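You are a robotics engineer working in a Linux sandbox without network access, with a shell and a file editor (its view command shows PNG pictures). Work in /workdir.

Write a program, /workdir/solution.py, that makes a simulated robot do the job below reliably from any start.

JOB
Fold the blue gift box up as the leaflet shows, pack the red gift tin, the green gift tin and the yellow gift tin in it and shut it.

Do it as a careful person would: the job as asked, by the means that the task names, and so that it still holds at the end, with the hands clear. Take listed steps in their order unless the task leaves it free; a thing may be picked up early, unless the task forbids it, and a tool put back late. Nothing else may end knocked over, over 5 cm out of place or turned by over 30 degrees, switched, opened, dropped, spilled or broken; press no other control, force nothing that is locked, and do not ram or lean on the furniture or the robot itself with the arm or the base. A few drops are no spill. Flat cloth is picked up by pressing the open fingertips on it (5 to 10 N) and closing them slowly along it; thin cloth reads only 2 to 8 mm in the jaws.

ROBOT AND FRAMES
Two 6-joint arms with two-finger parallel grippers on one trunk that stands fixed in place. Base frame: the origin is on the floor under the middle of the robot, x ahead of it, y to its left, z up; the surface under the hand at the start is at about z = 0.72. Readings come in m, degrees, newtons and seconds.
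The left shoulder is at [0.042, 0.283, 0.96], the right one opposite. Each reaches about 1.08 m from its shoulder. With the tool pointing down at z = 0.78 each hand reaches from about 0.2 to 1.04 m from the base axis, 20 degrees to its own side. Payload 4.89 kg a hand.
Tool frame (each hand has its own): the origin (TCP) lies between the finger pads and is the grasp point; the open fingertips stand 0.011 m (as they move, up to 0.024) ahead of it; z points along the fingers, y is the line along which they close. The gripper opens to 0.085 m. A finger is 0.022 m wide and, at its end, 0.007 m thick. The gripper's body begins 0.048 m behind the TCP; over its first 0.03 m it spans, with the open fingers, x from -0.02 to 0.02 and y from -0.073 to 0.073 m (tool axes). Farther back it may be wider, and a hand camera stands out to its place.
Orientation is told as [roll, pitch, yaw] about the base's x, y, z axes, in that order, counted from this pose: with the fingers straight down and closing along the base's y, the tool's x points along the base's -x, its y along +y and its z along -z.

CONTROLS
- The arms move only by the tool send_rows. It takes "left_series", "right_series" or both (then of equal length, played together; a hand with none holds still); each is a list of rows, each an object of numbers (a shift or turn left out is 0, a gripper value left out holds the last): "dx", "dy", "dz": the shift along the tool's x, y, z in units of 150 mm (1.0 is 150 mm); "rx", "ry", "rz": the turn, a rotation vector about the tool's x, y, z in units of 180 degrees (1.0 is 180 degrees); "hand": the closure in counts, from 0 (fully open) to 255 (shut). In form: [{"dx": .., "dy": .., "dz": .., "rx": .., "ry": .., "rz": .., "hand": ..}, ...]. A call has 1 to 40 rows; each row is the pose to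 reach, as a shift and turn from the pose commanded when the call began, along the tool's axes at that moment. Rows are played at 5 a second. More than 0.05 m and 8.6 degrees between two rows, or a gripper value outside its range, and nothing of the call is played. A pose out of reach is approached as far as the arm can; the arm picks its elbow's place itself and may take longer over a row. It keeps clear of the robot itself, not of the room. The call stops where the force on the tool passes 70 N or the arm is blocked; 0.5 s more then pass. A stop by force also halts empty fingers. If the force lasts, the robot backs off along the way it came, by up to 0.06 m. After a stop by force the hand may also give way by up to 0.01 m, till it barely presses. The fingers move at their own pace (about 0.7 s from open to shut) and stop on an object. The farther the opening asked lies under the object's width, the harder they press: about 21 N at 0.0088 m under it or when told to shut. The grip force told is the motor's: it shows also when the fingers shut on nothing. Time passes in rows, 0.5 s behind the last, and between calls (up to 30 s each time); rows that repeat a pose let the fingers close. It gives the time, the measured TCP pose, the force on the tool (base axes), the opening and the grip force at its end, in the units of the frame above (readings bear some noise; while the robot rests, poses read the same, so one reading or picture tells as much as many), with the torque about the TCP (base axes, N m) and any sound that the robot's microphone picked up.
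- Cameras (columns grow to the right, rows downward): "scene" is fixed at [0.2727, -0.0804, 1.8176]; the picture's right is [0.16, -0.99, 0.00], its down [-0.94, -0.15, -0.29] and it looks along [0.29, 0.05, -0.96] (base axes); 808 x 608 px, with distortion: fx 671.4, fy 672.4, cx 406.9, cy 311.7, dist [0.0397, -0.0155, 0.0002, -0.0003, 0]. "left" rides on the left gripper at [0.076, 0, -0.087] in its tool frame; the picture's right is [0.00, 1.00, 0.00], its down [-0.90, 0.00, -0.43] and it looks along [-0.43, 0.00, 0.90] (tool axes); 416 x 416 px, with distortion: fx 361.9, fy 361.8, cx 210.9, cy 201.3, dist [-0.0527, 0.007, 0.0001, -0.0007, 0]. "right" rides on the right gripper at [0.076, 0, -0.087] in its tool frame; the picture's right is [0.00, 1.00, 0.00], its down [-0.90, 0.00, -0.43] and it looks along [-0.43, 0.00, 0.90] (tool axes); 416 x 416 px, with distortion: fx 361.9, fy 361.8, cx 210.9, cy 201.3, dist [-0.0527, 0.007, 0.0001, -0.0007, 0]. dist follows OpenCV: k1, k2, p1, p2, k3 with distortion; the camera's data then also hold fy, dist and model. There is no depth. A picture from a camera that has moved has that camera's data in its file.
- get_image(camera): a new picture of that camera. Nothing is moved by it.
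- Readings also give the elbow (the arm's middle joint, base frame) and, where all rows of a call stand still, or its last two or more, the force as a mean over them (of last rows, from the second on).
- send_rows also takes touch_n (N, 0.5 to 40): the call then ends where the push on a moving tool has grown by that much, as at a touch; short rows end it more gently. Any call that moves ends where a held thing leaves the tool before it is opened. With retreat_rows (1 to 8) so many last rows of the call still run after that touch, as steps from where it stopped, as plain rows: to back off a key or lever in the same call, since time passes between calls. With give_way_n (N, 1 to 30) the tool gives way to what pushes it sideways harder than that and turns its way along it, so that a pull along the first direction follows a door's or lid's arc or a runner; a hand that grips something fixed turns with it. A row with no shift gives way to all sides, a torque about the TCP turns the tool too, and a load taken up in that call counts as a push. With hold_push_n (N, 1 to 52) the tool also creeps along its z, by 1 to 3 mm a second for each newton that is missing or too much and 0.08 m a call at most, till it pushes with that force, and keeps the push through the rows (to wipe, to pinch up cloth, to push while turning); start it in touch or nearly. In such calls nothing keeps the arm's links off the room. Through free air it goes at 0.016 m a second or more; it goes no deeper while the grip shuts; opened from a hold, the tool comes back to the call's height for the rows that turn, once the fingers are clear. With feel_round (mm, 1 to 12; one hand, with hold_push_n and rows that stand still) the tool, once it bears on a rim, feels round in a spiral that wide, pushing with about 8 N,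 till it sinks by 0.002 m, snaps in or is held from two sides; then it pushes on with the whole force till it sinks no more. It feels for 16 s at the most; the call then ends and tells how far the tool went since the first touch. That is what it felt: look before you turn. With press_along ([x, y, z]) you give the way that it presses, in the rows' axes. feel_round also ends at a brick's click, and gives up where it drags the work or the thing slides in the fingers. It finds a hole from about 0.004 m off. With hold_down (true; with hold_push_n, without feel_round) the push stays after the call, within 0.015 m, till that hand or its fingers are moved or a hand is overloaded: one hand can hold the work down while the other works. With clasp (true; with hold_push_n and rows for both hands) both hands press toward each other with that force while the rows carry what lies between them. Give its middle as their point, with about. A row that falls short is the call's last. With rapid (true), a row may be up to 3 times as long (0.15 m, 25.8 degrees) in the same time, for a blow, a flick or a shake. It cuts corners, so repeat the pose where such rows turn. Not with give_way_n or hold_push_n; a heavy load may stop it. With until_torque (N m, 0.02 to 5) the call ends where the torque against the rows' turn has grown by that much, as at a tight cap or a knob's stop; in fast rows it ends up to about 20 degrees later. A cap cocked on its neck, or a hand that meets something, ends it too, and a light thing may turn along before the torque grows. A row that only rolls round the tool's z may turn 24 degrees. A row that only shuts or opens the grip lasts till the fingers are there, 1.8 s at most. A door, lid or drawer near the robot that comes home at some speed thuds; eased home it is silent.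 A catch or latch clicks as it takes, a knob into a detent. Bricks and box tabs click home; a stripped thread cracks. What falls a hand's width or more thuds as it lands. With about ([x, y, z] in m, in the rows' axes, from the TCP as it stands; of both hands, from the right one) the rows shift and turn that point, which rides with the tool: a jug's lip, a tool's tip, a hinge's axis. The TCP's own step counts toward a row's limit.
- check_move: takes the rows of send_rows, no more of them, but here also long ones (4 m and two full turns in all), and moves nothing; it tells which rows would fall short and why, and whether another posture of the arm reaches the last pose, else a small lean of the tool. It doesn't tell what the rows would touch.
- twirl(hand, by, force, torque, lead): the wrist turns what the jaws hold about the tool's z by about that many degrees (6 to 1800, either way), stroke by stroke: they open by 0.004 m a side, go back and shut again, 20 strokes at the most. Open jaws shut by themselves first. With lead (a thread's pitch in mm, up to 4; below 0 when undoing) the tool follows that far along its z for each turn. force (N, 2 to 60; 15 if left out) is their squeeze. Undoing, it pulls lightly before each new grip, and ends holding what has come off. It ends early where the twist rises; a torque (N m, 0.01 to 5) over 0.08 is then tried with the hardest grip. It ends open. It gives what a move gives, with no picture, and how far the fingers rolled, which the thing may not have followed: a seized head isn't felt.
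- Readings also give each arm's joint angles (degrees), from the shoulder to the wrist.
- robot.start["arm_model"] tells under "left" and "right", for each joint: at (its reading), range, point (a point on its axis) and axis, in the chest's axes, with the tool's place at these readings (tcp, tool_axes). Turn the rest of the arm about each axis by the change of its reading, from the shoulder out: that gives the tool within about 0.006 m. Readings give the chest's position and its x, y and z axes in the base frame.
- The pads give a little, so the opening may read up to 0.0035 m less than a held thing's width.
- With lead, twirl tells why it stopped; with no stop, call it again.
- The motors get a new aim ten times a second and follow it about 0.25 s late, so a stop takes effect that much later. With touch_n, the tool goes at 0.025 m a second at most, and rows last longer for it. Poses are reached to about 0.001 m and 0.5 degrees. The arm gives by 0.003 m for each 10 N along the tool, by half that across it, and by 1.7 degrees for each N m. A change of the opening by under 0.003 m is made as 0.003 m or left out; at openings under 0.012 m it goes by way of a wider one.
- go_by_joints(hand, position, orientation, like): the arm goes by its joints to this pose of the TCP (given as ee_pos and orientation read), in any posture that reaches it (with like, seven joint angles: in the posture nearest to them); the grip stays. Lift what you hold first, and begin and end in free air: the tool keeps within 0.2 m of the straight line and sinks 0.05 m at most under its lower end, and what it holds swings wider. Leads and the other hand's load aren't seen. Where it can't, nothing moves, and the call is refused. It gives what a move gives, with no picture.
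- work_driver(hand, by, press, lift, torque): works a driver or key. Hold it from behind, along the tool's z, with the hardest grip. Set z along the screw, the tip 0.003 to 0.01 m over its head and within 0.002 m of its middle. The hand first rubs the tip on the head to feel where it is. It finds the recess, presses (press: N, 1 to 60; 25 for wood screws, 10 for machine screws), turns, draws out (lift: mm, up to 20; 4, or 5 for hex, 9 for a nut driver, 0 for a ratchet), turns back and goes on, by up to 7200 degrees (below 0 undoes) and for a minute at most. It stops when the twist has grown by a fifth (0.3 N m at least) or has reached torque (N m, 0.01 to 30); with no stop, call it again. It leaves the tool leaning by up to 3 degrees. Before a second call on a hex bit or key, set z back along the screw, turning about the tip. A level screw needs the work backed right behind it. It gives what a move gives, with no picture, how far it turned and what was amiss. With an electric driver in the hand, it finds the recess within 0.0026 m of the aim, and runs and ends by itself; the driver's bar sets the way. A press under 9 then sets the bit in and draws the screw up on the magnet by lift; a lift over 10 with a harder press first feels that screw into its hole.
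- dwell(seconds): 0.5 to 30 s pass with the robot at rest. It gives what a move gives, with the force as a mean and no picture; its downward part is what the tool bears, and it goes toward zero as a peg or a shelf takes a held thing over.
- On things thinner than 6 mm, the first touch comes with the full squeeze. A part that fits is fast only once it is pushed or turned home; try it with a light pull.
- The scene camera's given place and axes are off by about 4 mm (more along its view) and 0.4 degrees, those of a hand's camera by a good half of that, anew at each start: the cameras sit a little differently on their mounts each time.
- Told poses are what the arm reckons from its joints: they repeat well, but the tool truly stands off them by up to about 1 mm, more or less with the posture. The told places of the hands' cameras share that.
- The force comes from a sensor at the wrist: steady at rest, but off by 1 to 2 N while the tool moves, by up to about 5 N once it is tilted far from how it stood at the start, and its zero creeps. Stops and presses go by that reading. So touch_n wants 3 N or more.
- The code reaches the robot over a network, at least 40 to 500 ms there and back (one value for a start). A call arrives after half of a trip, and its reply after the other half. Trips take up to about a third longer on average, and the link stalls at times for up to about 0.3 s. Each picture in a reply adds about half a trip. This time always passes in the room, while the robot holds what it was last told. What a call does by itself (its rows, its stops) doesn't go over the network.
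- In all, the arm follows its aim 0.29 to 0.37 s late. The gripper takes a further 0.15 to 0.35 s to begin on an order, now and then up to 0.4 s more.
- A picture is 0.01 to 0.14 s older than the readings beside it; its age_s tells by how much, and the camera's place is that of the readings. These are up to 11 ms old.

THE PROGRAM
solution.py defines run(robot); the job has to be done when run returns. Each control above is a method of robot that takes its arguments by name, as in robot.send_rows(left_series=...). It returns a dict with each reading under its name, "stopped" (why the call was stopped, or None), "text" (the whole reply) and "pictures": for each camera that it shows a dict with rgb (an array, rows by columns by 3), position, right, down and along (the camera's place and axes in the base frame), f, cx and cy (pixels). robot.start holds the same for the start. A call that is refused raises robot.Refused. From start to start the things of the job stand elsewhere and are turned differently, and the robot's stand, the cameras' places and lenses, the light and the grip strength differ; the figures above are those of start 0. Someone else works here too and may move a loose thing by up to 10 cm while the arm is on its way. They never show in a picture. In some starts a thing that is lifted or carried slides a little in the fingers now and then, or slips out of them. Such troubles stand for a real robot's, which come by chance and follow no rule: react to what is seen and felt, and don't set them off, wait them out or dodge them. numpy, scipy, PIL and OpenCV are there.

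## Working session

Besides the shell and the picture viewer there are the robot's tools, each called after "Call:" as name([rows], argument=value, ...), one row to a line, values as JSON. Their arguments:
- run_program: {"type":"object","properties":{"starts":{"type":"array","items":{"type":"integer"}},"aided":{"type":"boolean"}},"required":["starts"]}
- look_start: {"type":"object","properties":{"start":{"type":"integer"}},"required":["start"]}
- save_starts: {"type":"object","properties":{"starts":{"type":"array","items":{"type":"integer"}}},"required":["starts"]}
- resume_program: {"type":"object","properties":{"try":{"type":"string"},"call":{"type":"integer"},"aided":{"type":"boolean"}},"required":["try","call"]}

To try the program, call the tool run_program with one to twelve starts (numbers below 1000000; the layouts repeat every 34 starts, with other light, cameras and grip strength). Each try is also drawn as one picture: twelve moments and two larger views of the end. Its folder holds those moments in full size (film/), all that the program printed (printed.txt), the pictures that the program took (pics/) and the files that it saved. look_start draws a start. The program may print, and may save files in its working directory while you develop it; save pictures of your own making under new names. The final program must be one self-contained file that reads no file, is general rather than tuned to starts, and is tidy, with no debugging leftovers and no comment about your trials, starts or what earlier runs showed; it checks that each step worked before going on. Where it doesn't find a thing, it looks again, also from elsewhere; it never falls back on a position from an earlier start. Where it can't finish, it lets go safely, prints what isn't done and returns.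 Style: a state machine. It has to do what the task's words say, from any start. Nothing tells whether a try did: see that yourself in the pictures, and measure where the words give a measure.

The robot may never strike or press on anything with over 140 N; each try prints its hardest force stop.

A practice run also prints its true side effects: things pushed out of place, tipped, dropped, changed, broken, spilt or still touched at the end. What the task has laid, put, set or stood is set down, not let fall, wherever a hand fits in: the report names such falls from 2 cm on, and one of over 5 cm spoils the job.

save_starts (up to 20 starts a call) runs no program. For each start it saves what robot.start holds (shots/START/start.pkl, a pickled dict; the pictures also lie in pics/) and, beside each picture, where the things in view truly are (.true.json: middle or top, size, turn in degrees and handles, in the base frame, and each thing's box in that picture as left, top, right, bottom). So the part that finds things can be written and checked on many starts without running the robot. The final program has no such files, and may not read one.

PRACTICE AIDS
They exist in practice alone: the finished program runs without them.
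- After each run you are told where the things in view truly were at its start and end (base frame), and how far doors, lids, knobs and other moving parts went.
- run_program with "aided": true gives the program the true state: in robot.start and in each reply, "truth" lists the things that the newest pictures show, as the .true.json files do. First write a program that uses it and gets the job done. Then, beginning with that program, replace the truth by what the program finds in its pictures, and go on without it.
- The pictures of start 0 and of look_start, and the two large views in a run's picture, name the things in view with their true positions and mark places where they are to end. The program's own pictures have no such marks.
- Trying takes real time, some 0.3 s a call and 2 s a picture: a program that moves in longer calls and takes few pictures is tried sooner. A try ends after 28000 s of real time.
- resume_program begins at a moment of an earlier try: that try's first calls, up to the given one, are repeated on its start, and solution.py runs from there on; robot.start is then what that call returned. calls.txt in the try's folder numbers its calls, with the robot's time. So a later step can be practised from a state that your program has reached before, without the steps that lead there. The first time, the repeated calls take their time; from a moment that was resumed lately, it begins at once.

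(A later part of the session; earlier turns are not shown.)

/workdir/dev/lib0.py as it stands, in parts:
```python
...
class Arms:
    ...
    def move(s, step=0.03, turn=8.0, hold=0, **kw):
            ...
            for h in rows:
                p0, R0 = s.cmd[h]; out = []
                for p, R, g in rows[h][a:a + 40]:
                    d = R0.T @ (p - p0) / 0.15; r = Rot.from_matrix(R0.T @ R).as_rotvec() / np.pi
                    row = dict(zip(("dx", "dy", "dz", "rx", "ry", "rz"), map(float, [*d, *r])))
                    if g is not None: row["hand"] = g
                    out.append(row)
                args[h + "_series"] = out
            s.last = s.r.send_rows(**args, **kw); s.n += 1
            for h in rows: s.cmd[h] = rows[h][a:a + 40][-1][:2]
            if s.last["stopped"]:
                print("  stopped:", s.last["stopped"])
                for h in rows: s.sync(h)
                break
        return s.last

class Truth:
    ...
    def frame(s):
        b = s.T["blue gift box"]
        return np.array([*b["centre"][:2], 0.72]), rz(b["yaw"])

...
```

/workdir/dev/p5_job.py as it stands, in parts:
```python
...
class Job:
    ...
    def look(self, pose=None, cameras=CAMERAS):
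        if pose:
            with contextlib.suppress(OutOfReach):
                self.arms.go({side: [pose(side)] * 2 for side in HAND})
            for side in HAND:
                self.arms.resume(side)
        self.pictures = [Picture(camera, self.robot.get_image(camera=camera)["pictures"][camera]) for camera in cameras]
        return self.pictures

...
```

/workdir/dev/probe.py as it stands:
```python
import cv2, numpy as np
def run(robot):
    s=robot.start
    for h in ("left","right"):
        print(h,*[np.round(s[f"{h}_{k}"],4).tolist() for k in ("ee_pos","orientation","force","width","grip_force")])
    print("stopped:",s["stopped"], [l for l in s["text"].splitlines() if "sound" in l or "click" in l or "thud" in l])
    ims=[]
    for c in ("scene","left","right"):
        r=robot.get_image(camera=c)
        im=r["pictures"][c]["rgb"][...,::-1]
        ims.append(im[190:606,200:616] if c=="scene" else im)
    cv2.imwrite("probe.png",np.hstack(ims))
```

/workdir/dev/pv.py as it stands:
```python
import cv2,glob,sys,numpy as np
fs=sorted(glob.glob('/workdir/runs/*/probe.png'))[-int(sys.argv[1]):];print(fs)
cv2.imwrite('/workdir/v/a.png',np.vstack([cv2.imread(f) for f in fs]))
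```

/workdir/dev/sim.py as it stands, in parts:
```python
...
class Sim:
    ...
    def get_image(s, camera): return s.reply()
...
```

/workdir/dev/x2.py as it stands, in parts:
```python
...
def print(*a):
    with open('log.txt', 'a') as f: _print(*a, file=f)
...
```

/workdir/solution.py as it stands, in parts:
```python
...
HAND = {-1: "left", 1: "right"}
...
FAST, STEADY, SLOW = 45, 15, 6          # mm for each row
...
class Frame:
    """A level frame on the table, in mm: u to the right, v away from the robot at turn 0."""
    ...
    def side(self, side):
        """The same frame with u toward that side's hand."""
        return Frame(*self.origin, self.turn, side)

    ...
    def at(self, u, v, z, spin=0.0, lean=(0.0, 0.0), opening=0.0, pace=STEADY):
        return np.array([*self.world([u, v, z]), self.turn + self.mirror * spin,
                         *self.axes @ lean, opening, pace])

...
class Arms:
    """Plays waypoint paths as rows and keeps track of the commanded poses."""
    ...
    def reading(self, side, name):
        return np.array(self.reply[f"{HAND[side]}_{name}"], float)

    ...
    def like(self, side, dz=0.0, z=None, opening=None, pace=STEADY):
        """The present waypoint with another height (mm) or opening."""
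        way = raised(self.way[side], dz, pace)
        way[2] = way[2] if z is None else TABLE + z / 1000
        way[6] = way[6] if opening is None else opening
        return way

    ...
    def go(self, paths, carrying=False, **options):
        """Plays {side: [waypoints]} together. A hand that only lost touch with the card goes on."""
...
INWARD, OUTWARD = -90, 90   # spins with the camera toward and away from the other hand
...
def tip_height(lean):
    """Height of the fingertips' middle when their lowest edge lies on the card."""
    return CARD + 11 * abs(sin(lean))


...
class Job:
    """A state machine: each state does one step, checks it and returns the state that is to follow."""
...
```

```bash
cd /workdir/dev; cat p3_fold.py
```

```text
# ---------------------------------------------------------------- the strokes
# Paths are given in the box's frame, seen from the working hand: u points to that hand's side.
# A crease springs back by about half, so each one is folded far past the angle that it is to keep.

CLEAR = 260                 # height (mm) at which a hand passes over the standing lid
INWARD, OUTWARD = -90, 90   # spins with the camera toward and away from the other hand
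GRIP = TIN_WIDTH - 10       # opening asked on a tin
CARRY = 40                  # height of the fingertips at which a held tin passes over the others
OVER_WALL = 76              # the same for the box's walls


def tip_height(lean):
    """Height of the fingertips' middle when their lowest edge lies on the card."""
    return CARD + 11 * abs(sin(lean))


def push_point(hinge, toward, angle, reach, stand_off):
    """(along, z) of a point that lies behind a panel which has turned by angle about its hinge."""
    return (hinge + toward * (reach * cos(angle) + stand_off * sin(angle)),
            CARD / 2 + reach * sin(angle) - stand_off * cos(angle))


def sweep_point(root, inward, angle, reach, lift):
    """Where the shut fingertips lie behind a tab that has turned inward by angle about an upright crease."""
    along, normal = cos(angle) * ALONG_U + sin(angle) * inward, cos(angle) * inward - sin(angle) * ALONG_U
    return root + reach * along - (11 * abs(cos(angle)) + 6 * abs(sin(angle))) * normal + lift * UPRIGHT


class Moves:
    """The strokes of the job, for the box and the table's edge as they were last seen."""

    def __init__(self, arms):
        self.arms, self.box, self.table = arms, None, None

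    def edge_v(self, side, u):
        """Where the table's edge passes under the box at this u."""
        return -self.table.local(self.box.side(side).world((u, 0)))[1] / cos(self.box.turn - self.table.turn)

    def watch(self, side):
        """Where a hand waits, with the whole box in its camera's view."""
        square = Frame(*self.box.origin, self.table.turn)
        return square.side(side).at(195, -60, 285, lean=(16, -11), pace=FAST)

    def overlook(self, side, u, v, spin):
        """A pose high over the table."""
        return self.table.side(side).at(u, v, 330, spin, (10, -4), pace=FAST)

    def hold(self, side, u=52, v=3, lean=(22, -7), spin=OUTWARD, opening=0.0):
        """Presses the box onto the table with the fingertips."""
        def over(height, pace, out=0):
            z = tip_height(lean[0] if spin else lean[1]) + height
            return self.box.side(side).at(u + out, v, z, spin, lean, opening, pace)

        self.arms.move(side, over(100, FAST, 30), over(65, 30, 5), over(8, 20), over(-8, 5))

    def let_go(self, side):
        arms = self.arms
        arms.move(side, arms.like(side, dz=15, pace=SLOW), arms.like(side, z=100, pace=30), self.watch(side))

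    def slide(self, frames, reach):
        """Presses both hands on the card, that far to either side of the first frame, and takes it through the rest."""
        def on(frame, side, height, pace=STEADY):
            return frame.side(side).at(reach, 0, tip_height(22) + height, OUTWARD, (22, -7), pace=pace)

        first, last = frames[0], frames[-1]
        self.arms.go({side: [on(first, side, 100, FAST), on(first, side, 10, 25), on(first, side, -5, 5),
                             *[on(frame, side, -5) for frame in (*frames, last)],
                             on(last, side, 10, SLOW), on(last, side, 110, 30)] for side in HAND})

    # ---- the back and front walls and their ears

    def behind_lid(self, angle, pace=STEADY, aside=0):
        """The left hand's pose behind the lid, which has risen by angle together with the back wall.
        The farther aside it is, the more upright, so that its body stays above the tins."""
        u, reach, stand_off, spin, lean_u, lean_v = (np.interp(angle, [40, 88, 125], column) for column in (
            [88, 88, 20], [120, 110, 95], [12, 10, 7], [-70, -20, 0], [75, 55, 25], [0, 28, 22]))
        v, z = push_point(BASE_V, 1, angle, reach, stand_off)
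        return self.box.side(LEFT).at(u + aside, v, z + aside / 16, spin, (lean_u - aside / 5, lean_v), pace=pace)

    def raise_back(self):
        """Rocks the base over the table's edge so that the lid rises, gets a finger under it and stands it up."""
        arms, behind = self.arms, self.behind_lid
        edge = self.edge_v(RIGHT, 65)
        self.hold(RIGHT, 65, edge + 7, (30, 0), OUTWARD, 60)
        flat = arms.way[RIGHT]
        rock = [self.box.side(RIGHT).swung(flat, (0, edge, 0), ALONG_U, angle) for angle in sweep(0, 30, 4)]
        start = behind(34, 30, 100)
        arms.go({RIGHT: [flat, *rock], LEFT: [raised(start, 80, FAST), start]})
        arms.move(LEFT, behind(34, 25))
        arms.move(RIGHT, *rock[::-1])
        arms.move(LEFT, *map(behind, sweep(34, 92)), behind(92))
        arms.move(LEFT, *[behind(angle, 25) for angle in sweep(92, 34)], behind(34, 30, 170), self.watch(LEFT))
        self.let_go(RIGHT)

    def fold_back(self, wall_angle):
        """Overfolds the raised back wall so that it springs back to nearly upright."""
        def inside(v, z, lean, pace):
            return self.box.side(LEFT).at(0, v, z, 0, (20, lean), pace=pace)

        arms, behind = self.arms, self.behind_lid
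        self.hold(RIGHT, 156, self.edge_v(RIGHT, 156) + 8, (52, 0), INWARD, 36)
        under = np.clip(wall_angle - 10, 22, 34)
        arms.move(LEFT, behind(under, FAST, 170), behind(under, 30), *map(behind, sweep(under, 130)),
                  inside(36, 44, 15, STEADY), inside(34, 28, 0, 8), *[inside(34, 8, 0, 4)] * 2)
        arms.move(LEFT, inside(30, 28, 5, 10), *[behind(angle, 25) for angle in sweep(138, 72, 12)],
                  behind(72, 30, 170), self.watch(LEFT))
        self.let_go(RIGHT)

    def fold_front(self):
        """Lifts the overhanging front wall from below and overfolds it."""
        def tip(v, z, lean, pace=STEADY):
            return self.box.side(LEFT).at(65, v - 11 * cos(lean), z - 11 * sin(lean), 180, (10, -lean), pace=pace)

        def behind(angle, pace=8, reach=42):
            return tip(*push_point(-BASE_V, -1, angle, reach, CARD / 2), np.interp(angle, [70, 130], [33, 18]), pace)

        self.hold(RIGHT, 55, 12, (14, -16), 0)
        self.arms.move(LEFT, tip(-128, 90, 20, FAST), tip(-130, 0, 22, 25), tip(-118, -30, 26), tip(-106, -30, 27),
                       tip(-104, -12, 33, 7), *map(behind, sweep(0, 130, 12)),
                       tip(-18, 40, 8, SLOW), *[tip(-10, 13, 8, 4)] * 2)
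        self.arms.move(LEFT, tip(-18, 40, 8, 10), *[behind(angle, STEADY) for angle in sweep(130, 75, 18)],
                       behind(75, STEADY, 100), self.watch(LEFT))
        self.let_go(RIGHT)

    def fold_ear(self, side, toward, wall_angle):
        """Sweeps the ear of the front (toward = -1) or back (1) wall far in, so that it springs back to square."""
        up = np.array([0, toward * cos(wall_angle), sin(wall_angle)])
        inward = np.array([0, -toward * sin(wall_angle), cos(wall_angle)])
        root = np.array([WALL_U, toward * BASE_V, CARD / 2]) + 26 * up
        leans = (16, 5, 10) if toward < 0 else (0, 0, -22)

        def behind(angle, pace=12, reach=44, lift=0):
            return self.box.side(side).at(*sweep_point(root, inward, angle, reach, lift),
                                          lean=(42, np.interp(angle, [-20, 30, 120], leans)), pace=pace)

        if toward < 0:
            approach = [behind(-20, FAST, 80, 90), behind(-80, 30, 48, 45)]
        else:
            approach = [behind(0, FAST, 150, 80), behind(-45, 30, 110, 40), behind(-80, 25, 75)]
        self.arms.move(side, *approach, behind(-80, STEADY), *map(behind, sweep(-65, 152, 15)), behind(152))
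        self.arms.move(side, *[behind(angle, 20) for angle in sweep(152, 65, 25)],
                       behind(50, 25, 65, 20), behind(25, 30, 130, 70))

    # ---- the double side walls

    def crease_side(self, side):
        """Scoops up an overhanging side, takes its inner wall and bends the top of the wall with a twist."""
        arms, at = self.arms, self.box.side(side).at
        overhang = min(self.edge_v(side, 220) - 30, -57)

        def fork(outer, inner, v=-8.0, opening=0.0, reach=28, off=0.0, pace=8):
            u, z = np.sum([push_point(BASE_U, 1, outer, WALL, 0), push_point(0, 1, (outer + inner) / 2, WALL_TOP, 0),
                           push_point(0, 1, inner, reach, off), (0, -CARD)], 0)
            return at(u, v, z, lean=(90 - inner, 0), opening=opening, pace=pace)

        def scoop(u, z, pace=STEADY):
            return at(u - 20 * cos(56), overhang, z + 20 * sin(56), lean=(56, -8), opening=40, pace=pace)

        arms.move(side, scoop(260, 80, FAST), scoop(254, 35, 25))
        arms.move(side, scoop(250, 5), scoop(235, -7), scoop(203, -22), touch_n=15)
        arms.move(side, scoop(203, -5), fork(25, 34, overhang, 40, off=-17), fork(34, 34, overhang, 40, off=-19),
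                  fork(34, 34, opening=16, off=-7), *[fork(34, 34)] * 4)
        arms.move(side, *[fork(np.interp(inner, [34, 100], [34, 12]), inner) for inner in sweep(34, 128, 7.7)],
                  fork(12, 128))
        arms.move(side, *[fork(outer, np.interp(outer, [12, 70], [128, 125])) for outer in sweep(12, 70, 10)],
                  fork(70, 125))
        arms.move(side, *[fork(outer, outer + 57) for outer in sweep(68, 36, 7.7)], *[fork(36, 93, opening=40)] * 3,
                  fork(36, 93, opening=40, reach=75, pace=STEADY))

    def press_ears(self, side):
        """Presses both ears of a side down, which stands the front and back walls upright and holds the box."""
        def over(u, z, opening, pace):
            return self.box.side(side).at(u, 2, z, OUTWARD, (14, 0), opening, pace)

        self.arms.move(side, over(140, 110, 56, FAST), over(132, 72, 56, 20), over(132, 55, 56, 8),
                       over(130, 45, 42, 4), over(114, 41, 34, 4), over(114, 34, 29, 4))

    def astride_wall(self, side, outer, inner, pace=SLOW):
        """The pose with one fingertip at each of these points (u, z)."""
        (u, z), (du, dz) = np.add(outer, inner) / 2, np.subtract(outer, inner)
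        lean = math.degrees(math.atan2(-dz, du))
        return self.box.side(side).at(u, -4, z, lean=(lean, -4), opening=math.hypot(du, dz), pace=pace)

    def wall_grip(self, side, opening=0.0, pace=STEADY):
        """The pose of a hand that grips a double wall from above."""
        return self.box.side(side).at(WALL_U, -4, 19, lean=(0, -4), opening=opening, pace=pace)

    def raise_side(self, side):
        """One finger stands the outer wall up. The other passes behind the inner wall's edge and lies on its face."""
        def behind(angle, reach=38, pace=8, lean=50, opening=80):
            outer = push_point(BASE_U, 1, angle, reach, 1)
            return self.astride_wall(side, outer, outer + opening * np.array([-cos(lean), sin(lean)]), pace)

        self.arms.move(side, behind(50, 125, 25), behind(14, 85, STEADY), behind(15, 50),
                       *map(behind, sweep(35, 88, 12)),
                       *[behind(98, lean=70, opening=opening) for opening in (80, 80, 56, 56, 56)],
                       self.astride_wall(side, (WALL_FACE, 37), (84, 68)))

    def roll_side(self, side):
        """The inner finger tucks the inner wall down over the ears, and the jaws close on the double wall."""
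        astride = self.astride_wall
        self.arms.move(side, astride(side, (WALL_FACE, 35), (82, 45)), astride(side, (WALL_FACE, 28), (82, 28)),
                       astride(side, (WALL_FACE, 22), (94, 22), 4), astride(side, (WALL_FACE + 3, 20), (104, 20), 4))
        self.arms.move(side, *[self.wall_grip(side, pace=4)] * 4)
        if not 3 < self.arms.opening(side) < 14:
            raise Setback("the jaws did not close on the double wall")

    def drag(self, side, v):
        """The hand that grips a side wall draws the box that much farther from the robot."""
        self.box = Frame(*self.box.world((0, v)), self.box.turn)
        self.arms.move(side, self.wall_grip(side, pace=10))

    def lock_side(self, side):
        """Leans the hand till its palm bears on the top of the wall. The jaws bring the tabs over their slots, and as
        they open again the palm drives them home. Tells whether they clicked."""
        def astride(z, opening=0.0, pace=3, v=47, lean=-53):
            return self.box.side(side).at(WALL_U, v, z, lean=(0, lean), opening=opening, pace=pace)

        arms, heard = self.arms, self.arms.clicks
        arms.move(side, *[self.wall_grip(side, 15)] * 5, astride(23, 15, SLOW, 18, -30), astride(31, 15, SLOW))
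        for depth in (2, -2, -5):
            arms.move(side, astride(20, 15, SLOW), *[astride(20)] * 5, astride(depth), astride(depth))
            arms.move(side, *[astride(depth, 14)] * 5, astride(depth - 2, 14))
            if arms.clicks > heard:
                break
        arms.move(side, *[arms.like(side, opening=20)] * 3, astride(31, 20, SLOW), astride(28, 20, STEADY, 5, -15))
        return arms.clicks > heard

    def leave_wall(self, side):
        self.arms.move(side, self.arms.like(side, z=85, pace=20), self.watch(side))

    # ---- the lid

    def flap_grip(self, side, lid, fold=0.0, opening=0.0, reach=19, pace=10):
        """The pose of a hand that holds the tuck flap, with the lid that far from shut and the flap folded so far."""
        frame = self.box.side(side)
        upright = frame.at(40 + 0.2 * reach, BASE_V + 3, RIM + LID + reach, OUTWARD, (11, 0), opening, pace)
        folded = frame.swung(upright, (0, BASE_V + 3, RIM + LID), ALONG_U, fold)
        return frame.swung(folded, (0, BASE_V + 3, RIM), ALONG_U, 90 - lid)

    def pinch_lid(self, side, lid, fold=0.0):
        """Takes the standing lid by its tuck flap."""
        self.arms.move(side, self.flap_grip(side, lid, fold, 75, 80, FAST),
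                       self.flap_grip(side, lid, fold, 75, pace=20), *[self.flap_grip(side, lid, fold)] * 5)

    def release_lid(self, side):
        arms = self.arms
        arms.move(side, *[arms.like(side, opening=50)] * 4, arms.like(side, z=CLEAR, opening=50, pace=25),
                  self.watch(side))

    def fold_wing(self, side, lid):
        """Sweeps a wing of the standing lid far in, so that it springs back to nearly square."""
        root = np.array([LID_U, BASE_V - 125 * cos(lid), 125])

        def behind(angle, pace=10, reach=30, lift=0):
            return self.box.side(side).at(*sweep_point(root, -ALONG_V, angle, reach, lift),
                                          lean=(50, np.interp(angle, [30, 120], [0, -20])), pace=pace)

        self.arms.move(side, behind(0, FAST, 140, 30), behind(-25, 25, 80), behind(-40, STEADY, 36),
                       *map(behind, sweep(-20, 172, 15)), behind(172))
        self.arms.move(side, *[behind(angle, 20) for angle in sweep(172, 65, 25)],
                       behind(50, 25, 65, 10), behind(25, 30, 130, 30))

    def fold_flap(self, lid, fold):
        """The right hand, which holds the tuck flap, lays the lid back and overfolds the flap."""
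        arms, grip = self.arms, self.flap_grip
        laying_back = [grip(RIGHT, angle, np.interp(angle, [lid, 168], [fold, 83])) for angle in sweep(lid, 168, 5)]
        arms.move(RIGHT, *laying_back, *[grip(RIGHT, 168, angle) for angle in (*sweep(85, 138, 7), 138)])
        arms.move(RIGHT, *[grip(RIGHT, 168, angle) for angle in sweep(138, 76, 7)],
                  *[grip(RIGHT, angle, 76) for angle in sweep(168, 112, 6)])
        arms.move(RIGHT, *[grip(RIGHT, 112, 76, 30)] * 4, grip(RIGHT, 112, 76, 30, 70, STEADY))
        arms.move(RIGHT, arms.like(RIGHT, z=CLEAR, pace=30))

    def shut_lid(self, lid):
        """The right hand lowers the lid and tucks its flap in behind the front wall; the left one backs the box.
        The stroke stops where a wing or the flap catches."""
        arms = self.arms

        def on_lid(angle, reach=LID - 36, off=CARD):
            return np.array([BASE_V - reach * cos(angle) + off * sin(angle),
                             RIM + reach * sin(angle) + off * cos(angle)])

        def astride(rear, front, pace=SLOW):
            (v, z), (dv, dz) = (rear + front) / 2, rear - front
            lean = math.degrees(math.atan2(-dz, dv))
            return self.box.side(RIGHT).at(5, v, z, OUTWARD, (8, lean), math.hypot(dv, dz), pace)

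        def lowering(angle, pace=10):
            rear = on_lid(angle) if angle <= 80 else on_lid(angle, LID) - (0, np.interp(angle, [80, 130], [35, 16]))
            lean = np.interp(angle, [30, 70], [8, 0])
            return astride(rear, rear - 84 * np.array([cos(lean), sin(lean)]), pace)

        def tucking(angle, fold, reach=27):
            on_flap = on_lid(angle, LID + reach * cos(fold) + CARD * sin(fold), CARD * cos(fold) - reach * sin(fold))
            return astride(on_lid(angle), on_flap, 3)

        def pressing(angle):
            return astride(on_lid(angle), on_lid(angle) - 66 * np.array([cos(10), sin(10)]))

        def backing(u, gap, z, pace):
            return self.box.side(LEFT).at(u, BASE_V + 12 + gap, z, lean=(45, 4), pace=pace)

        first = max(lid + 17, 60)
        arms.move(RIGHT, raised(lowering(first), 110, FAST), raised(lowering(first), 40, STEADY))
        arms.move(RIGHT, *map(lowering, sweep(first, 30, 6)), touch_n=12)
        arms.move(LEFT, backing(230, 12, 130, FAST), backing(60, 20, 90, FAST), backing(-2, 15, 28, 20),
                  backing(-2, 1, 28, SLOW))
        arms.move(RIGHT, *[tucking(30, 72)] * 2, tucking(29, 88), tucking(28, 103), *[tucking(27, 118)] * 2)
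        arms.move(RIGHT, tucking(22, 118), tucking(17, 115, 24), tucking(13, 106, 19), *[tucking(10, 98, 14)] * 2,
                  touch_n=12)
        arms.move(RIGHT, *[pressing(9)] * 3, *map(pressing, sweep(9, 0, 3)))
        arms.go({LEFT: [backing(-2, 15, 28, STEADY), backing(60, 20, 90, 25), self.watch(LEFT)],
                 RIGHT: [arms.like(RIGHT, dz=20), arms.like(RIGHT, z=180, pace=25)]})

    def press_lid(self):
        def over(z, pace):
            return self.box.side(RIGHT).at(0, -48, z, pace=pace)

        self.arms.move(RIGHT, over(120, FAST), over(64, 10), *[over(46, 3)] * 2)
        self.arms.move(RIGHT, over(64, SLOW), over(110, 30), self.watch(RIGHT))

    # ---- the tins

    def spread(self, side):
        """Opens the jaws between two packed tins, which pushes them apart to make room for the third."""
        def between(z, opening, pace):
            return self.box.at(0, 4, z, lean=(0, -10), opening=opening, pace=pace)

        self.arms.move(side, between(100, 0, FAST), between(36, 0, 20))
        self.arms.move(side, between(12, 0, SLOW), touch_n=8)
        self.arms.move(side, *[between(12, opening, 8) for opening in sweep(14, 66, 7)],
                       *[between(12, 66, 8)] * 2, *[between(12, 50, 8)] * 2, between(100, 50, 20))

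    @staticmethod
    def over_tin(frame, z, opening=GRIP, pace=STEADY):
        return frame.at(0, 0, z, lean=(0, -10), opening=opening, pace=pace)

    def in_box(self, tin):
        return np.all(np.abs(self.box.local(tin.origin)) < (BASE_U, BASE_V))

    def holds_tin(self, side):
        return abs(self.arms.opening(side) - TIN_WIDTH) < 4

    def take_tin(self, side, tin):
        arms, over = self.arms, self.over_tin
        opening, clear = (63, 84) if self.in_box(tin) else (74, 34)
        arms.move(side, over(tin, 110, opening), over(tin, clear, opening, 25))
        arms.move(side, over(tin, 9, opening, SLOW), touch_n=8)
        arms.move(side, *[over(tin, 9)] * 4)
        if not self.holds_tin(side):
            raise Setback("the jaws missed the tin")

    def way_to_box(self, side, tin, place):
        """The way of a held tin round the standing lid and over a side wall, till it is above its place."""
        frame = self.box.side(side)

        def beside(u, v, z):
            return frame.at(u, v, z, lean=(0, -10), opening=GRIP, pace=25)

        way = [self.over_tin(tin, CARRY)]
        if self.in_box(tin):
            return way + [self.over_tin(place, CARRY)]
        u, v = frame.local(tin.origin)
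        if u < 245 and v > 130:
            way.append(beside(245, 130, CARRY))
        return way + [beside(255, -30, CARRY), beside(210, -35, CARRY), beside(175, -35, OVER_WALL),
                      beside(frame.local(place.origin)[0], -35, OVER_WALL), self.over_tin(place, OVER_WALL)]

    def carry(self, side, way, place, floor):
        """Takes the held tin along a way and lowers it, by feel, till it is just above the floor at its place."""
        arms = self.arms
        arms.move(side, arms.like(side, dz=9, pace=SLOW), *way, carrying=True)
        arms.move(side, self.over_tin(place, floor + 16, pace=SLOW), carrying=True, touch_n=7)

    def set_down(self, side, place, floor):
        arms, over = self.arms, self.over_tin
        arms.move(side, over(place, floor + 8, pace=4), carrying=True)
        arms.move(side, *[over(place, floor + 8, 61)] * 4, over(place, 30, 61, 8), over(place, 120, 61, 25))
```

```bash
cd /workdir/runs; paste <(sed -n 70,175p 072_start403/calls.txt) <(sed -n 70,175p 071_start403/calls.txt) | sed 's/send_rows/r/g; s/get_image/I/g; s/ s / /g' | paste - - - ; ls 072_start403/pics | grep png | tr '\n' ' '
```

```text
70 239.5 r	70 243.3 r	71 244.1 r	71 245.8 r	72 246.3 r	72 250.1 r
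73 246.5 I	73 255.2 r	74 247.0 I	74 259.5 r	75 247.4 I	75 263.2 r
76 257.3 r	76 267.7 r	77 261.0 r	77 276.2 r	78 262.7 r	78 278.6 r
79 266.5 r	79 282.7 r	80 268.2 r	80 285.8 r	81 271.7 r	81 287.6 r
82 272.0 I	82 289.5 r	83 272.4 I	83 292.8 r	84 272.9 I	84 295.9 r
85 280.5 r	85 300.8 r	86 284.0 r	86 305.5 r	87 284.3 I	87 309.3 r
88 284.9 I	88 314.4 r	89 285.3 I	89 317.2 r	90 291.2 r	90 321.7 r
91 293.7 r	91 323.1 r	92 298.0 r	92 323.3 I	93 303.1 r	93 323.8 I
94 307.3 r	94 324.2 I	95 311.0 r	95 328.6 r	96 315.5 r	96 328.9 I
97 324.7 r	97 329.3 I	98 327.0 r	98 329.7 I	99 331.1 r	99 338.5 r
100 334.9 r	100 342.0 r	101 336.6 r	101 342.3 I	102 339.2 r	102 342.7 I
103 341.5 r	103 343.1 I	104 344.7 r	104 348.9 r	105 348.6 r	105 351.4 r
106 353.1 r	106 355.7 r	107 356.5 r	107 360.8 r	108 361.9 r	108 364.8 r
109 364.6 r	109 368.5 r	110 369.1 r	110 373.0 r	111 370.4 r	111 381.5 r
112 370.7 I	112 384.7 r	113 371.1 I	113 386.4 r	114 371.5 I	114 388.8 r
115 376.3 r	115 390.9 r	116 376.6 I	116 394.0 r	117 377.0 I	117 398.0 r
118 377.4 I	118 402.5 r	119 386.3 r	119 405.9 r	120 389.8 r	120 411.1 r
121 390.0 I	121 414.0 r	122 390.5 I	122 418.5 r	123 390.9 I	123 419.8 r
124 396.7 r	124 420.1 I	125 399.4 r	125 420.5 I	126 403.7 r	126 420.9 I
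127 408.8 r	127 424.8 r	128 412.7 r	128 425.0 I	129 416.4 r	129 425.4 I
130 420.9 r	130 425.8 I	131 429.5 r	131 428.7 r	132 433.3 r	132 430.5 r
133 435.0 r	133 430.7 I	134 437.3 r	134 432.8 r	135 439.4 r	135 434.8 r
136 442.6 r	136 436.5 r	137 447.4 r	137 442.4 r	138 451.9 r	138 445.7 r
139 455.2 r	139 447.0 r	140 460.6 r	140 450.1 r	141 463.5 r	141 452.6 r
142 468.0 r	142 452.9 I	143 469.4 r	143 453.3 I	144 469.6 I	144 453.7 I
145 470.1 I	145 457.6 r	146 470.5 I	146 459.3 r	147 475.2 r	147 459.6 I
148 475.5 I	148 461.7 r	149 475.9 I	149 463.6 r	150 476.4 I	150 466.0 r
151 479.3 r	151 472.9 r	152 481.1 r	152 476.1 r	153 481.3 I	153 477.5 r
154 483.5 r	154 480.6 r	155 485.4 r	155 482.9 r	156 487.1 r	156 483.2 I
157 493.1 r	157 483.6 I	158 496.3 r	158 484.0 I	159 497.7 r	159 488.0 r
160 500.8 r	160 489.9 r	161 503.4 r	161 495.8 r	162 503.6 I	162 498.1 r
163 504.1 I	163 500.0 r	164 504.4 I	164 501.7 r	165 508.5 r	165 502.0 I
166 510.2 r	166 505.4 r	167 510.4 I	167 506.8 r	168 512.6 r	168 509.1 r
169 514.5 r	169 509.4 I	170 516.2 r	170 509.8 I	171 523.2 r	171 510.2 I
172 526.4 r	172 514.0 r	173 527.8 r	173 515.9 r	174 530.9 r	174 520.8 r
175 533.2 r	175 523.3 r		
000_left.png 000_right.png 000_scene.png 001_scene.png 003_scene.png 004_left.png 005_right.png 011_scene.png 012_left.png 013_right.png 016_left.png 017_right.png 019_left.png 020_right.png 023_scene.png 024_left.png 025_right.png 040_scene.png 041_left.png 042_right.png 055_scene.png 056_left.png 057_right.png 061_scene.png 062_left.png 063_right.png 072_scene.png 073_left.png 074_right.png 095_scene.png 096_left.png 097_right.png 105_scene.png 106_left.png 107_right.png 110_scene.png 111_left.png 112_right.png 139_scene.png 140_left.png 141_right.png 143_scene.png 144_left.png 145_right.png 148_scene.png 149_left.png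 150_right.png 174_scene.png 175_left.png 176_right.png 178_scene.png 179_left.png 180_right.png 183_right.png 193_scene.png 194_left.png 195_right.png 198_right.png 208_scene.png 209_left.png 210_right.png 217_left.png 227_scene.png 228_left.png 229_right.png 242_scene.png 243_left.png 244_right.png 253_scene.png 254_left.png 255_right.png 265_scene.png 266_left.png 267_right.png 271_scene.png 272_left.png 273_right.png 
```

```bash
cd /workdir/runs/072_start403/pics; python3 - <<'EOF'
import cv2,numpy as np
rows=[]
for n in (72,95,105,110):
    rows.append(np.hstack([cv2.imread(f"{n:03d}_scene.png")[150:566,150:566],cv2.imread(f"{n+1:03d}_left.png"),cv2.imread(f"{n+2:03d}_right.png")]))
cv2.imwrite("/workdir/v/a.png",np.vstack(rows))
EOF
```

```text
(no output)
```

View /workdir/v/a.png

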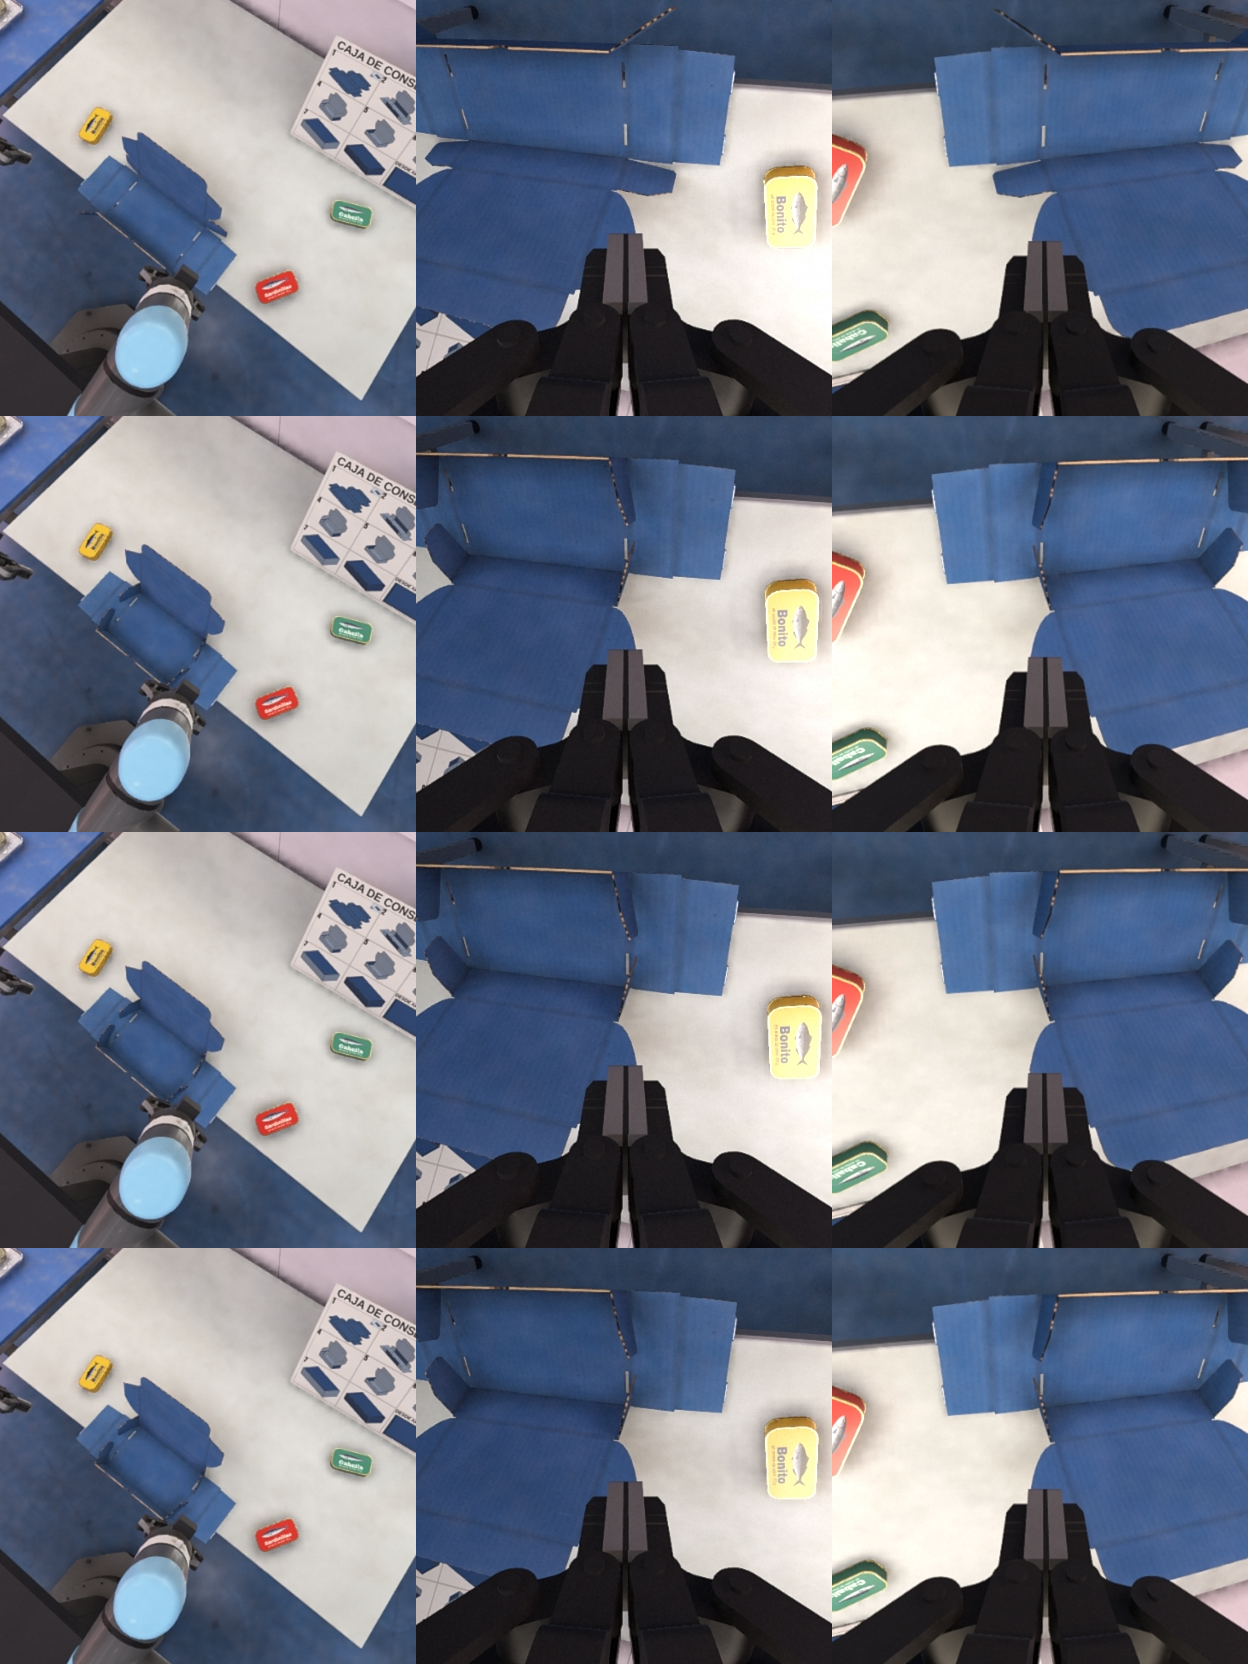

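```bash
cd /workdir; cp dev/probe.py solution.py; sed -i 's/    ims=\[\]/    print(s["text"][:1500])\n    ims=[]/' solution.py
```

```text
(no output)
```

Call:
resume_program(try="072_start403", call=76)

```text
start 403: the program ran to its end; ended at 259 s after 3 calls; force stops 1, the hardest at 70 N; side effects: tin gift is still touched; picture: runs/073_start403/film.png
truly, at the start (base frame, m): blue gift box middle [0.702, -0.072, 0.721], turned -46.0 degrees; red gift tin middle [0.583, -0.351, 0.731], turned -33.0 degrees; blue gift box inside top [0.705, -0.07, 0.722], turned -46.0 degrees; green gift tin middle [0.845, -0.399, 0.731], turned -68.0 degrees; yellow gift tin middle [0.632, 0.306, 0.731], turned 13.0 degrees; blue gift box left inner wall middle [0.565, 0.071, 0.721], turned to 0.0 degrees (shut 90.0, open 0.0); blue gift box left wall top middle [0.584, 0.051, 0.721], turned to 0.0 degrees (shut 90.0, open 0.0); blue gift box left outer wall middle [0.604, 0.03, 0.721], turned to 0.0 degrees (shut 90.0, open 0.0); blue gift box left back ear middle [0.669, 0.093, 0.721], turned to 0.0 degrees (shut 90.0, open 0.0); blue gift box left front ear middle [0.538, -0.032, 0.721], turned to -0.0 degrees (shut 90.0, open 0.0); blue gift box left lid wing middle [0.749, 0.148, 0.721], turned to 0.0 degrees (shut 90.0, open 0.0); blue gift box right front ear middle [0.735, -0.238, 0.721], turned to -0.0 degrees (shut 90.0, open 0.0); blue gift box back wall middle [0.769, -0.009, 0.721], turned to -0.0 degrees (shut 90.0, open 0.0); blue gift box front wall middle [0.636, -0.136, 0.721], turned to 0.0 degrees (shut 90.0, open 0.0); blue gift box lid middle [0.834, 0.054, 0.721], turned to 0.0 degrees (shut 90.0, open 0.0); blue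 gift box right inner wall middle [0.839, -0.216, 0.721], turned to 0.0 degrees (shut 90.0, open 0.0)
truly, at the end (base frame, m): blue gift box middle [0.533, -0.001, 0.721], turned -91.0 degrees; red gift tin middle [0.583, -0.351, 0.731], turned -33.0 degrees; blue gift box inside top [0.537, -0.001, 0.722], turned -91.0 degrees; green gift tin middle [0.845, -0.399, 0.731], turned -68.0 degrees; yellow gift tin middle [0.632, 0.306, 0.731], turned 13.0 degrees; blue gift box left front ear middle [0.491, 0.12, 0.751], turned to 76.5 degrees (shut 90.0, open 0.0); blue gift box right front ear middle [0.487, -0.121, 0.751], turned to 76.9 degrees (shut 90.0, open 0.0); blue gift box right back ear middle [0.578, -0.122, 0.754], turned to 76.1 degrees (shut 90.0, open 0.0); blue gift box left back ear middle [0.582, 0.119, 0.754], turned to 75.4 degrees (shut 90.0, open 0.0); blue gift box left outer wall middle [0.535, 0.141, 0.721], turned to 0.0 degrees (shut 90.0, open 0.0); blue gift box right outer wall middle [0.531, -0.143, 0.721], turned to 0.1 degrees (shut 90.0, open 0.0); blue gift box front wall middle [0.461, 0.0, 0.746], turned to 77.3 degrees (shut 90.0, open 0.0); blue gift box back wall middle [0.607, -0.002, 0.746], turned to 70.4 degrees (shut 90.0, open 0.0); blue gift box left wall top middle [0.535, 0.169, 0.721], turned to 0.2 degrees (shut 90.0, open 0.0); blue gift box right wall top middle [0.53, -0.171, 0.721], turned to 1.1 degrees (shut 90.0, open 0.0); blue gift box left inner wall middle [0.536, 0.197, 0.721], turned to -0.0 degrees (shut 90.0, open 0.0)
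truly, parts that move: blue gift box left inner wall turns from 90 (shut) to 0 (open) degrees: 0 at the start, 0 to 0 on the way, -0 at the end; blue gift box left wall top turns from 90 (shut) to 0 (open) degrees: 0 at the start, 0 to 0.2 on the way, 0.2 at the end; blue gift box left outer wall turns from 90 (shut) to 0 (open) degrees: 0 at the start, 0 to 0.1 on the way, 0 at the end; blue gift box left back ear turns from 90 (shut) to 0 (open) degrees: 0 at the start, -22.6 to 145.3 on the way, 75.4 at the end; blue gift box left front ear turns from 90 (shut) to 0 (open) degrees: -0 at the start, -72.1 to 147.2 on the way, 76.5 at the end; blue gift box left lid wing turns from 90 (shut) to 0 (open) degrees: 0 at the start, 0 to 23.4 on the way, 10.1 at the end; blue gift box right front ear turns from 90 (shut) to 0 (open) degrees: -0 at the start, -72.1 to 147.8 on the way, 76.9 at the end; blue gift box back wall turns from 90 (shut) to 0 (open) degrees: -0 at the start, -1 to 153.3 on the way, 70.4 at the end
left [0.5328, 0.0635, 0.7486] [8.2, -22.1, -92.1] [-0.5, -0.4, 0.1] 0.0 20.4
right [0.5325, -0.0654, 0.7479] [-7.6, -21.8, 91.3] [0.9, -1.6, 1.0] 0.0 20.7
stopped: stopped in row 24 (right hand): the force on the tool passed its limit at 70 N (the readings are from after the stop); the commanded pose is now the measured one []
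time: 257.3
left_ee_pos: [0.5328, 0.0635, 0.7486]
left_orientation: [8.2, -22.1, -92.1]
left_force: [-0.5, -0.4, 0.1]
left_torque: [0.06, -0.07, 0.01]
left_width: 0.0
left_grip_force: 20.4
left_joint angles: [15.9, 35.3, 0.0, 121.4, 170.6, 70.8, -72.3]
left_elbow: [0.2941, 0.346, 1.307]
right_ee_pos: [0.5325, -0.0654, 0.7479]
right_orientation: [-7.6, -21.8, 91.3]
right_force: [0.9, -1.6, 1.0]
right_torque: [0.18, 0.13, 0.06]
right_width: 0.0
right_grip_force: 20.7
right_joint angles: [15.9, 35.2, 0.0, 121.4, 170.2, 71.2, -71.7]
right_elbow: [0.2942, -0.3462, 1.307]
left joints allow a turn about the tool's z of: [100.0, -240.0]
right joints allow a turn about the tool's z of: [240.0, -100.0]
chest position: [-0.0, -0.0002, 0.9599]
chest axes: [[1.0, 0.0001, 0.0001], [-0.0001, 1.0, 0.0], [-0.0001, 0.0, 1.0]]
stops so far: 1, the hardest at 70 N
stopped in row 24 (right hand): the force on the tool passed its limit at 70 N (the readings are from after the stop); the commanded pose is now the measured one
```

```bash
cd /workdir; cp dev/old/solution_072.py solution.py; python3 dev/pv.py 1
```

```text
['/workdir/runs/073_start403/probe.png']
```

View /workdir/v/a.png

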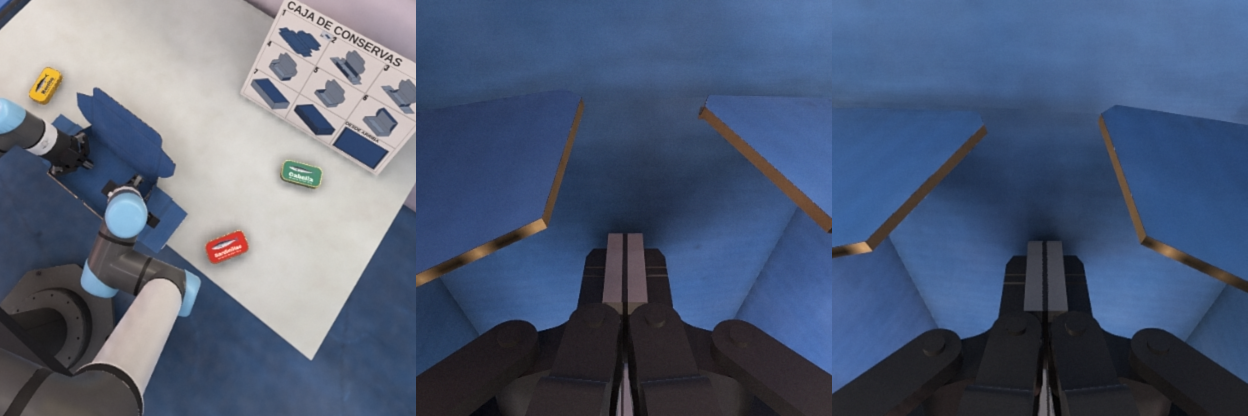

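```bash
cd /workdir; cp dev/old/solution_072.py solution.py; cat >> solution.py <<'EOF'

def run(robot):
    j=Job.__new__(Job); arms=Arms(robot)
    t=[x for x in robot.get_image(camera="scene")["truth"] if x["name"]=="blue gift box"][0]
    print(t)
    c=t.get("centre") or t.get("middle"); yaw=t.get("yaw",t.get("turn"))+90
    def on(frame, side, height, pace=STEADY):
        return frame.side(side).at(55, 3, tip_height(22) + height, OUTWARD, (22, -7), pace=pace)
    def rep(tag):
        print(tag,*[np.round(arms.reading(s,k)*m,1).tolist() for s in HAND for k,m in (("ee_pos",1000),("force",1))])
    f=Frame(c[0],c[1],yaw)
    arms.go({s:[on(f,s,100,FAST),on(f,s,10,25),on(f,s,-5,5)] for s in HAND}); rep("down")
    try:
        for d in (4,8,12,16,20,24,28,32,24,16,8,0):
            g=Frame(c[0]+d/1000,c[1],yaw*0.5)
            arms.go({s:[on(g,s,-5)] for s in HAND}); rep(d)
        for k in range(3):
            g=Frame(c[0]+.02+.004*k,c[1],yaw*0.5); h=Frame(c[0],c[1],yaw*(k%2))
            arms.go({s:[on(g,s,-5),on(h,s,-5)] for s in HAND}); rep("fast")
    except Setback as e:
        print(e); rep("stop")
    arms.go({s:[arms.like(s,dz=15,pace=6),arms.like(s,z=110)] for s in HAND})
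EOF
```

```text
(no output)
```

Call:
resume_program(try="072_start403", call=75, aided=true)

```text
start 403: the program ran to its end; ended at 274 s after 18 calls; force stops 0; side effects: none; picture: runs/074_start403/film.png
truly, at the start (base frame, m): blue gift box middle [0.702, -0.072, 0.721], turned -46.0 degrees; red gift tin middle [0.583, -0.351, 0.731], turned -33.0 degrees; blue gift box inside top [0.705, -0.07, 0.722], turned -46.0 degrees; green gift tin middle [0.845, -0.399, 0.731], turned -68.0 degrees; yellow gift tin middle [0.632, 0.306, 0.731], turned 13.0 degrees; blue gift box left inner wall middle [0.565, 0.071, 0.721], turned to 0.0 degrees (shut 90.0, open 0.0); blue gift box left wall top middle [0.584, 0.051, 0.721], turned to 0.0 degrees (shut 90.0, open 0.0); blue gift box left outer wall middle [0.604, 0.03, 0.721], turned to 0.0 degrees (shut 90.0, open 0.0); blue gift box left back ear middle [0.669, 0.093, 0.721], turned to 0.0 degrees (shut 90.0, open 0.0); blue gift box left front ear middle [0.538, -0.032, 0.721], turned to -0.0 degrees (shut 90.0, open 0.0); blue gift box left lid wing middle [0.749, 0.148, 0.721], turned to 0.0 degrees (shut 90.0, open 0.0); blue gift box right front ear middle [0.735, -0.238, 0.721], turned to -0.0 degrees (shut 90.0, open 0.0); blue gift box back wall middle [0.769, -0.009, 0.721], turned to -0.0 degrees (shut 90.0, open 0.0); blue gift box front wall middle [0.636, -0.136, 0.721], turned to 0.0 degrees (shut 90.0, open 0.0); blue gift box lid middle [0.834, 0.054, 0.721], turned to 0.0 degrees (shut 90.0, open 0.0); blue gift box right inner wall middle [0.839, -0.216, 0.721], turned to 0.0 degrees (shut 90.0, open 0.0)
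truly, at the end (base frame, m): blue gift box middle [0.537, -0.002, 0.721], turned -91.0 degrees; red gift tin middle [0.583, -0.351, 0.731], turned -33.0 degrees; blue gift box inside top [0.541, -0.002, 0.722], turned -91.0 degrees; green gift tin middle [0.845, -0.399, 0.731], turned -68.0 degrees; yellow gift tin middle [0.632, 0.306, 0.731], turned 13.0 degrees; blue gift box left front ear middle [0.495, 0.119, 0.751], turned to 76.3 degrees (shut 90.0, open 0.0); blue gift box right front ear middle [0.491, -0.122, 0.751], turned to 76.7 degrees (shut 90.0, open 0.0); blue gift box right back ear middle [0.584, -0.124, 0.754], turned to 75.8 degrees (shut 90.0, open 0.0); blue gift box left back ear middle [0.587, 0.118, 0.754], turned to 75.1 degrees (shut 90.0, open 0.0); blue gift box right lid wing middle [0.646, -0.131, 0.833], turned to 0.9 degrees (shut 90.0, open 0.0); blue gift box left lid wing middle [0.646, 0.123, 0.834], turned to 10.1 degrees (shut 90.0, open 0.0); blue gift box lid middle [0.646, -0.004, 0.829], turned to -0.2 degrees (shut 90.0, open 0.0); blue gift box front wall middle [0.465, -0.001, 0.746], turned to 77.3 degrees (shut 90.0, open 0.0); blue gift box back wall middle [0.612, -0.004, 0.745], turned to 68.2 degrees (shut 90.0, open 0.0); blue gift box right outer wall middle [0.535, -0.144, 0.721], turned to 0.1 degrees (shut 90.0, open 0.0); blue gift box left outer wall middle [0.539, 0.14, 0.721], turned to 0.2 degrees (shut 90.0, open 0.0)
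truly, parts that move: blue gift box left inner wall turns from 90 (shut) to 0 (open) degrees: 0 at the start, 0 to 0 on the way, -0 at the end; blue gift box left wall top turns from 90 (shut) to 0 (open) degrees: 0 at the start, 0 to 0.2 on the way, 0.2 at the end; blue gift box left outer wall turns from 90 (shut) to 0 (open) degrees: 0 at the start, 0 to 0.2 on the way, 0.2 at the end; blue gift box left back ear turns from 90 (shut) to 0 (open) degrees: 0 at the start, -22.6 to 145.3 on the way, 75.1 at the end; blue gift box left front ear turns from 90 (shut) to 0 (open) degrees: -0 at the start, -72.1 to 147.2 on the way, 76.3 at the end; blue gift box left lid wing turns from 90 (shut) to 0 (open) degrees: 0 at the start, 0 to 23.4 on the way, 10.1 at the end; blue gift box right front ear turns from 90 (shut) to 0 (open) degrees: -0 at the start, -72.1 to 147.8 on the way, 76.7 at the end; blue gift box back wall turns from 90 (shut) to 0 (open) degrees: -0 at the start, -1 to 153.3 on the way, 68.2 at the end
{'name': 'blue gift box', 'centre': [0.529, -0.002, 0.721], 'size': [0.231, 0.132, 0.002], 'yaw': -90.0, 'tilt': 0, 'foot_top_z': [0.72, 0.722]}
down [528.1, 62.2, 747.6] [-3.1, -0.2, 11.6] [530.4, -66.7, 747.5] [-1.2, -0.9, 12.3]
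4 [531.6, 62.3, 747.7] [-5.9, 0.1, 11.4] [533.5, -66.8, 747.6] [-3.1, -2.2, 10.5]
8 [535.5, 62.8, 747.3] [-5.8, 0.6, 12.2] [537.3, -67.2, 747.4] [-4.0, -2.8, 12.7]
12 [539.0, 63.0, 747.6] [-6.6, 1.5, 12.4] [541.1, -67.3, 747.5] [-3.1, -4.0, 11.0]
16 [543.9, 63.0, 747.6] [-6.5, 2.3, 11.8] [545.4, -67.3, 747.4] [-3.3, -3.4, 12.8]
20 [547.6, 63.2, 747.5] [-6.4, 2.4, 12.3] [549.1, -67.2, 747.5] [-3.7, -4.1, 10.6]
24 [551.4, 63.2, 747.8] [-6.1, 0.6, 12.0] [553.1, -67.3, 747.6] [1.5, -0.3, 3.0]
28 [555.8, 63.3, 747.8] [-6.4, 3.0, 13.2] [557.6, -67.2, 747.5] [-3.3, -3.9, 13.7]
32 [559.4, 63.3, 747.5] [-5.8, 1.9, 11.4] [561.6, -67.1, 747.4] [-3.8, -4.2, 11.3]
24 [554.7, 63.3, 748.1] [-0.4, 2.4, 13.4] [556.6, -67.2, 747.6] [4.0, -2.7, 10.3]
16 [547.2, 63.2, 747.8] [2.3, 1.2, 9.8] [548.7, -67.4, 747.7] [5.3, -3.0, 9.6]
8 [539.2, 63.2, 747.9] [3.3, 2.1, 10.3] [540.6, -67.5, 747.5] [4.0, -3.1, 11.1]
0 [530.9, 62.8, 747.6] [3.3, 1.8, 10.1] [532.5, -67.7, 747.5] [4.5, -2.3, 11.0]
fast [530.9, 63.2, 747.6] [3.6, 2.2, 9.3] [532.4, -67.7, 747.5] [5.1, -3.2, 10.7]
fast [531.0, 63.0, 747.5] [3.4, 2.4, 10.0] [532.7, -67.6, 747.5] [5.8, -3.6, 10.6]
fast [530.2, 63.3, 747.9] [1.7, 2.2, 10.4] [531.8, -67.5, 747.8] [3.7, -4.3, 10.9]
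```

```bash
cd /workdir; cp solution.py dev/e9_slide.py; cp dev/old/solution_072.py solution.py
```

```text
(no output)
```

```bash
cd /workdir; cmp solution.py dev/old/solution_072.py && echo same; ls runs | sed 's/.*start//' | sort -nu | tr '\n' ' '
```

```text
same
31 34 36 39 51 58 66 70 73 76 80 85 92 95 99 102 105 109 114 115 116 119 125 126 128 132 134 205 206 208 209 210 212 213 214 215 219 220 222 223 224 225 226 229 231 232 233 235 237 340 343 347 352 353 354 357 363 364 366 370 372 375 378 382 384 385 389 393 395 398 401 403 407 
```

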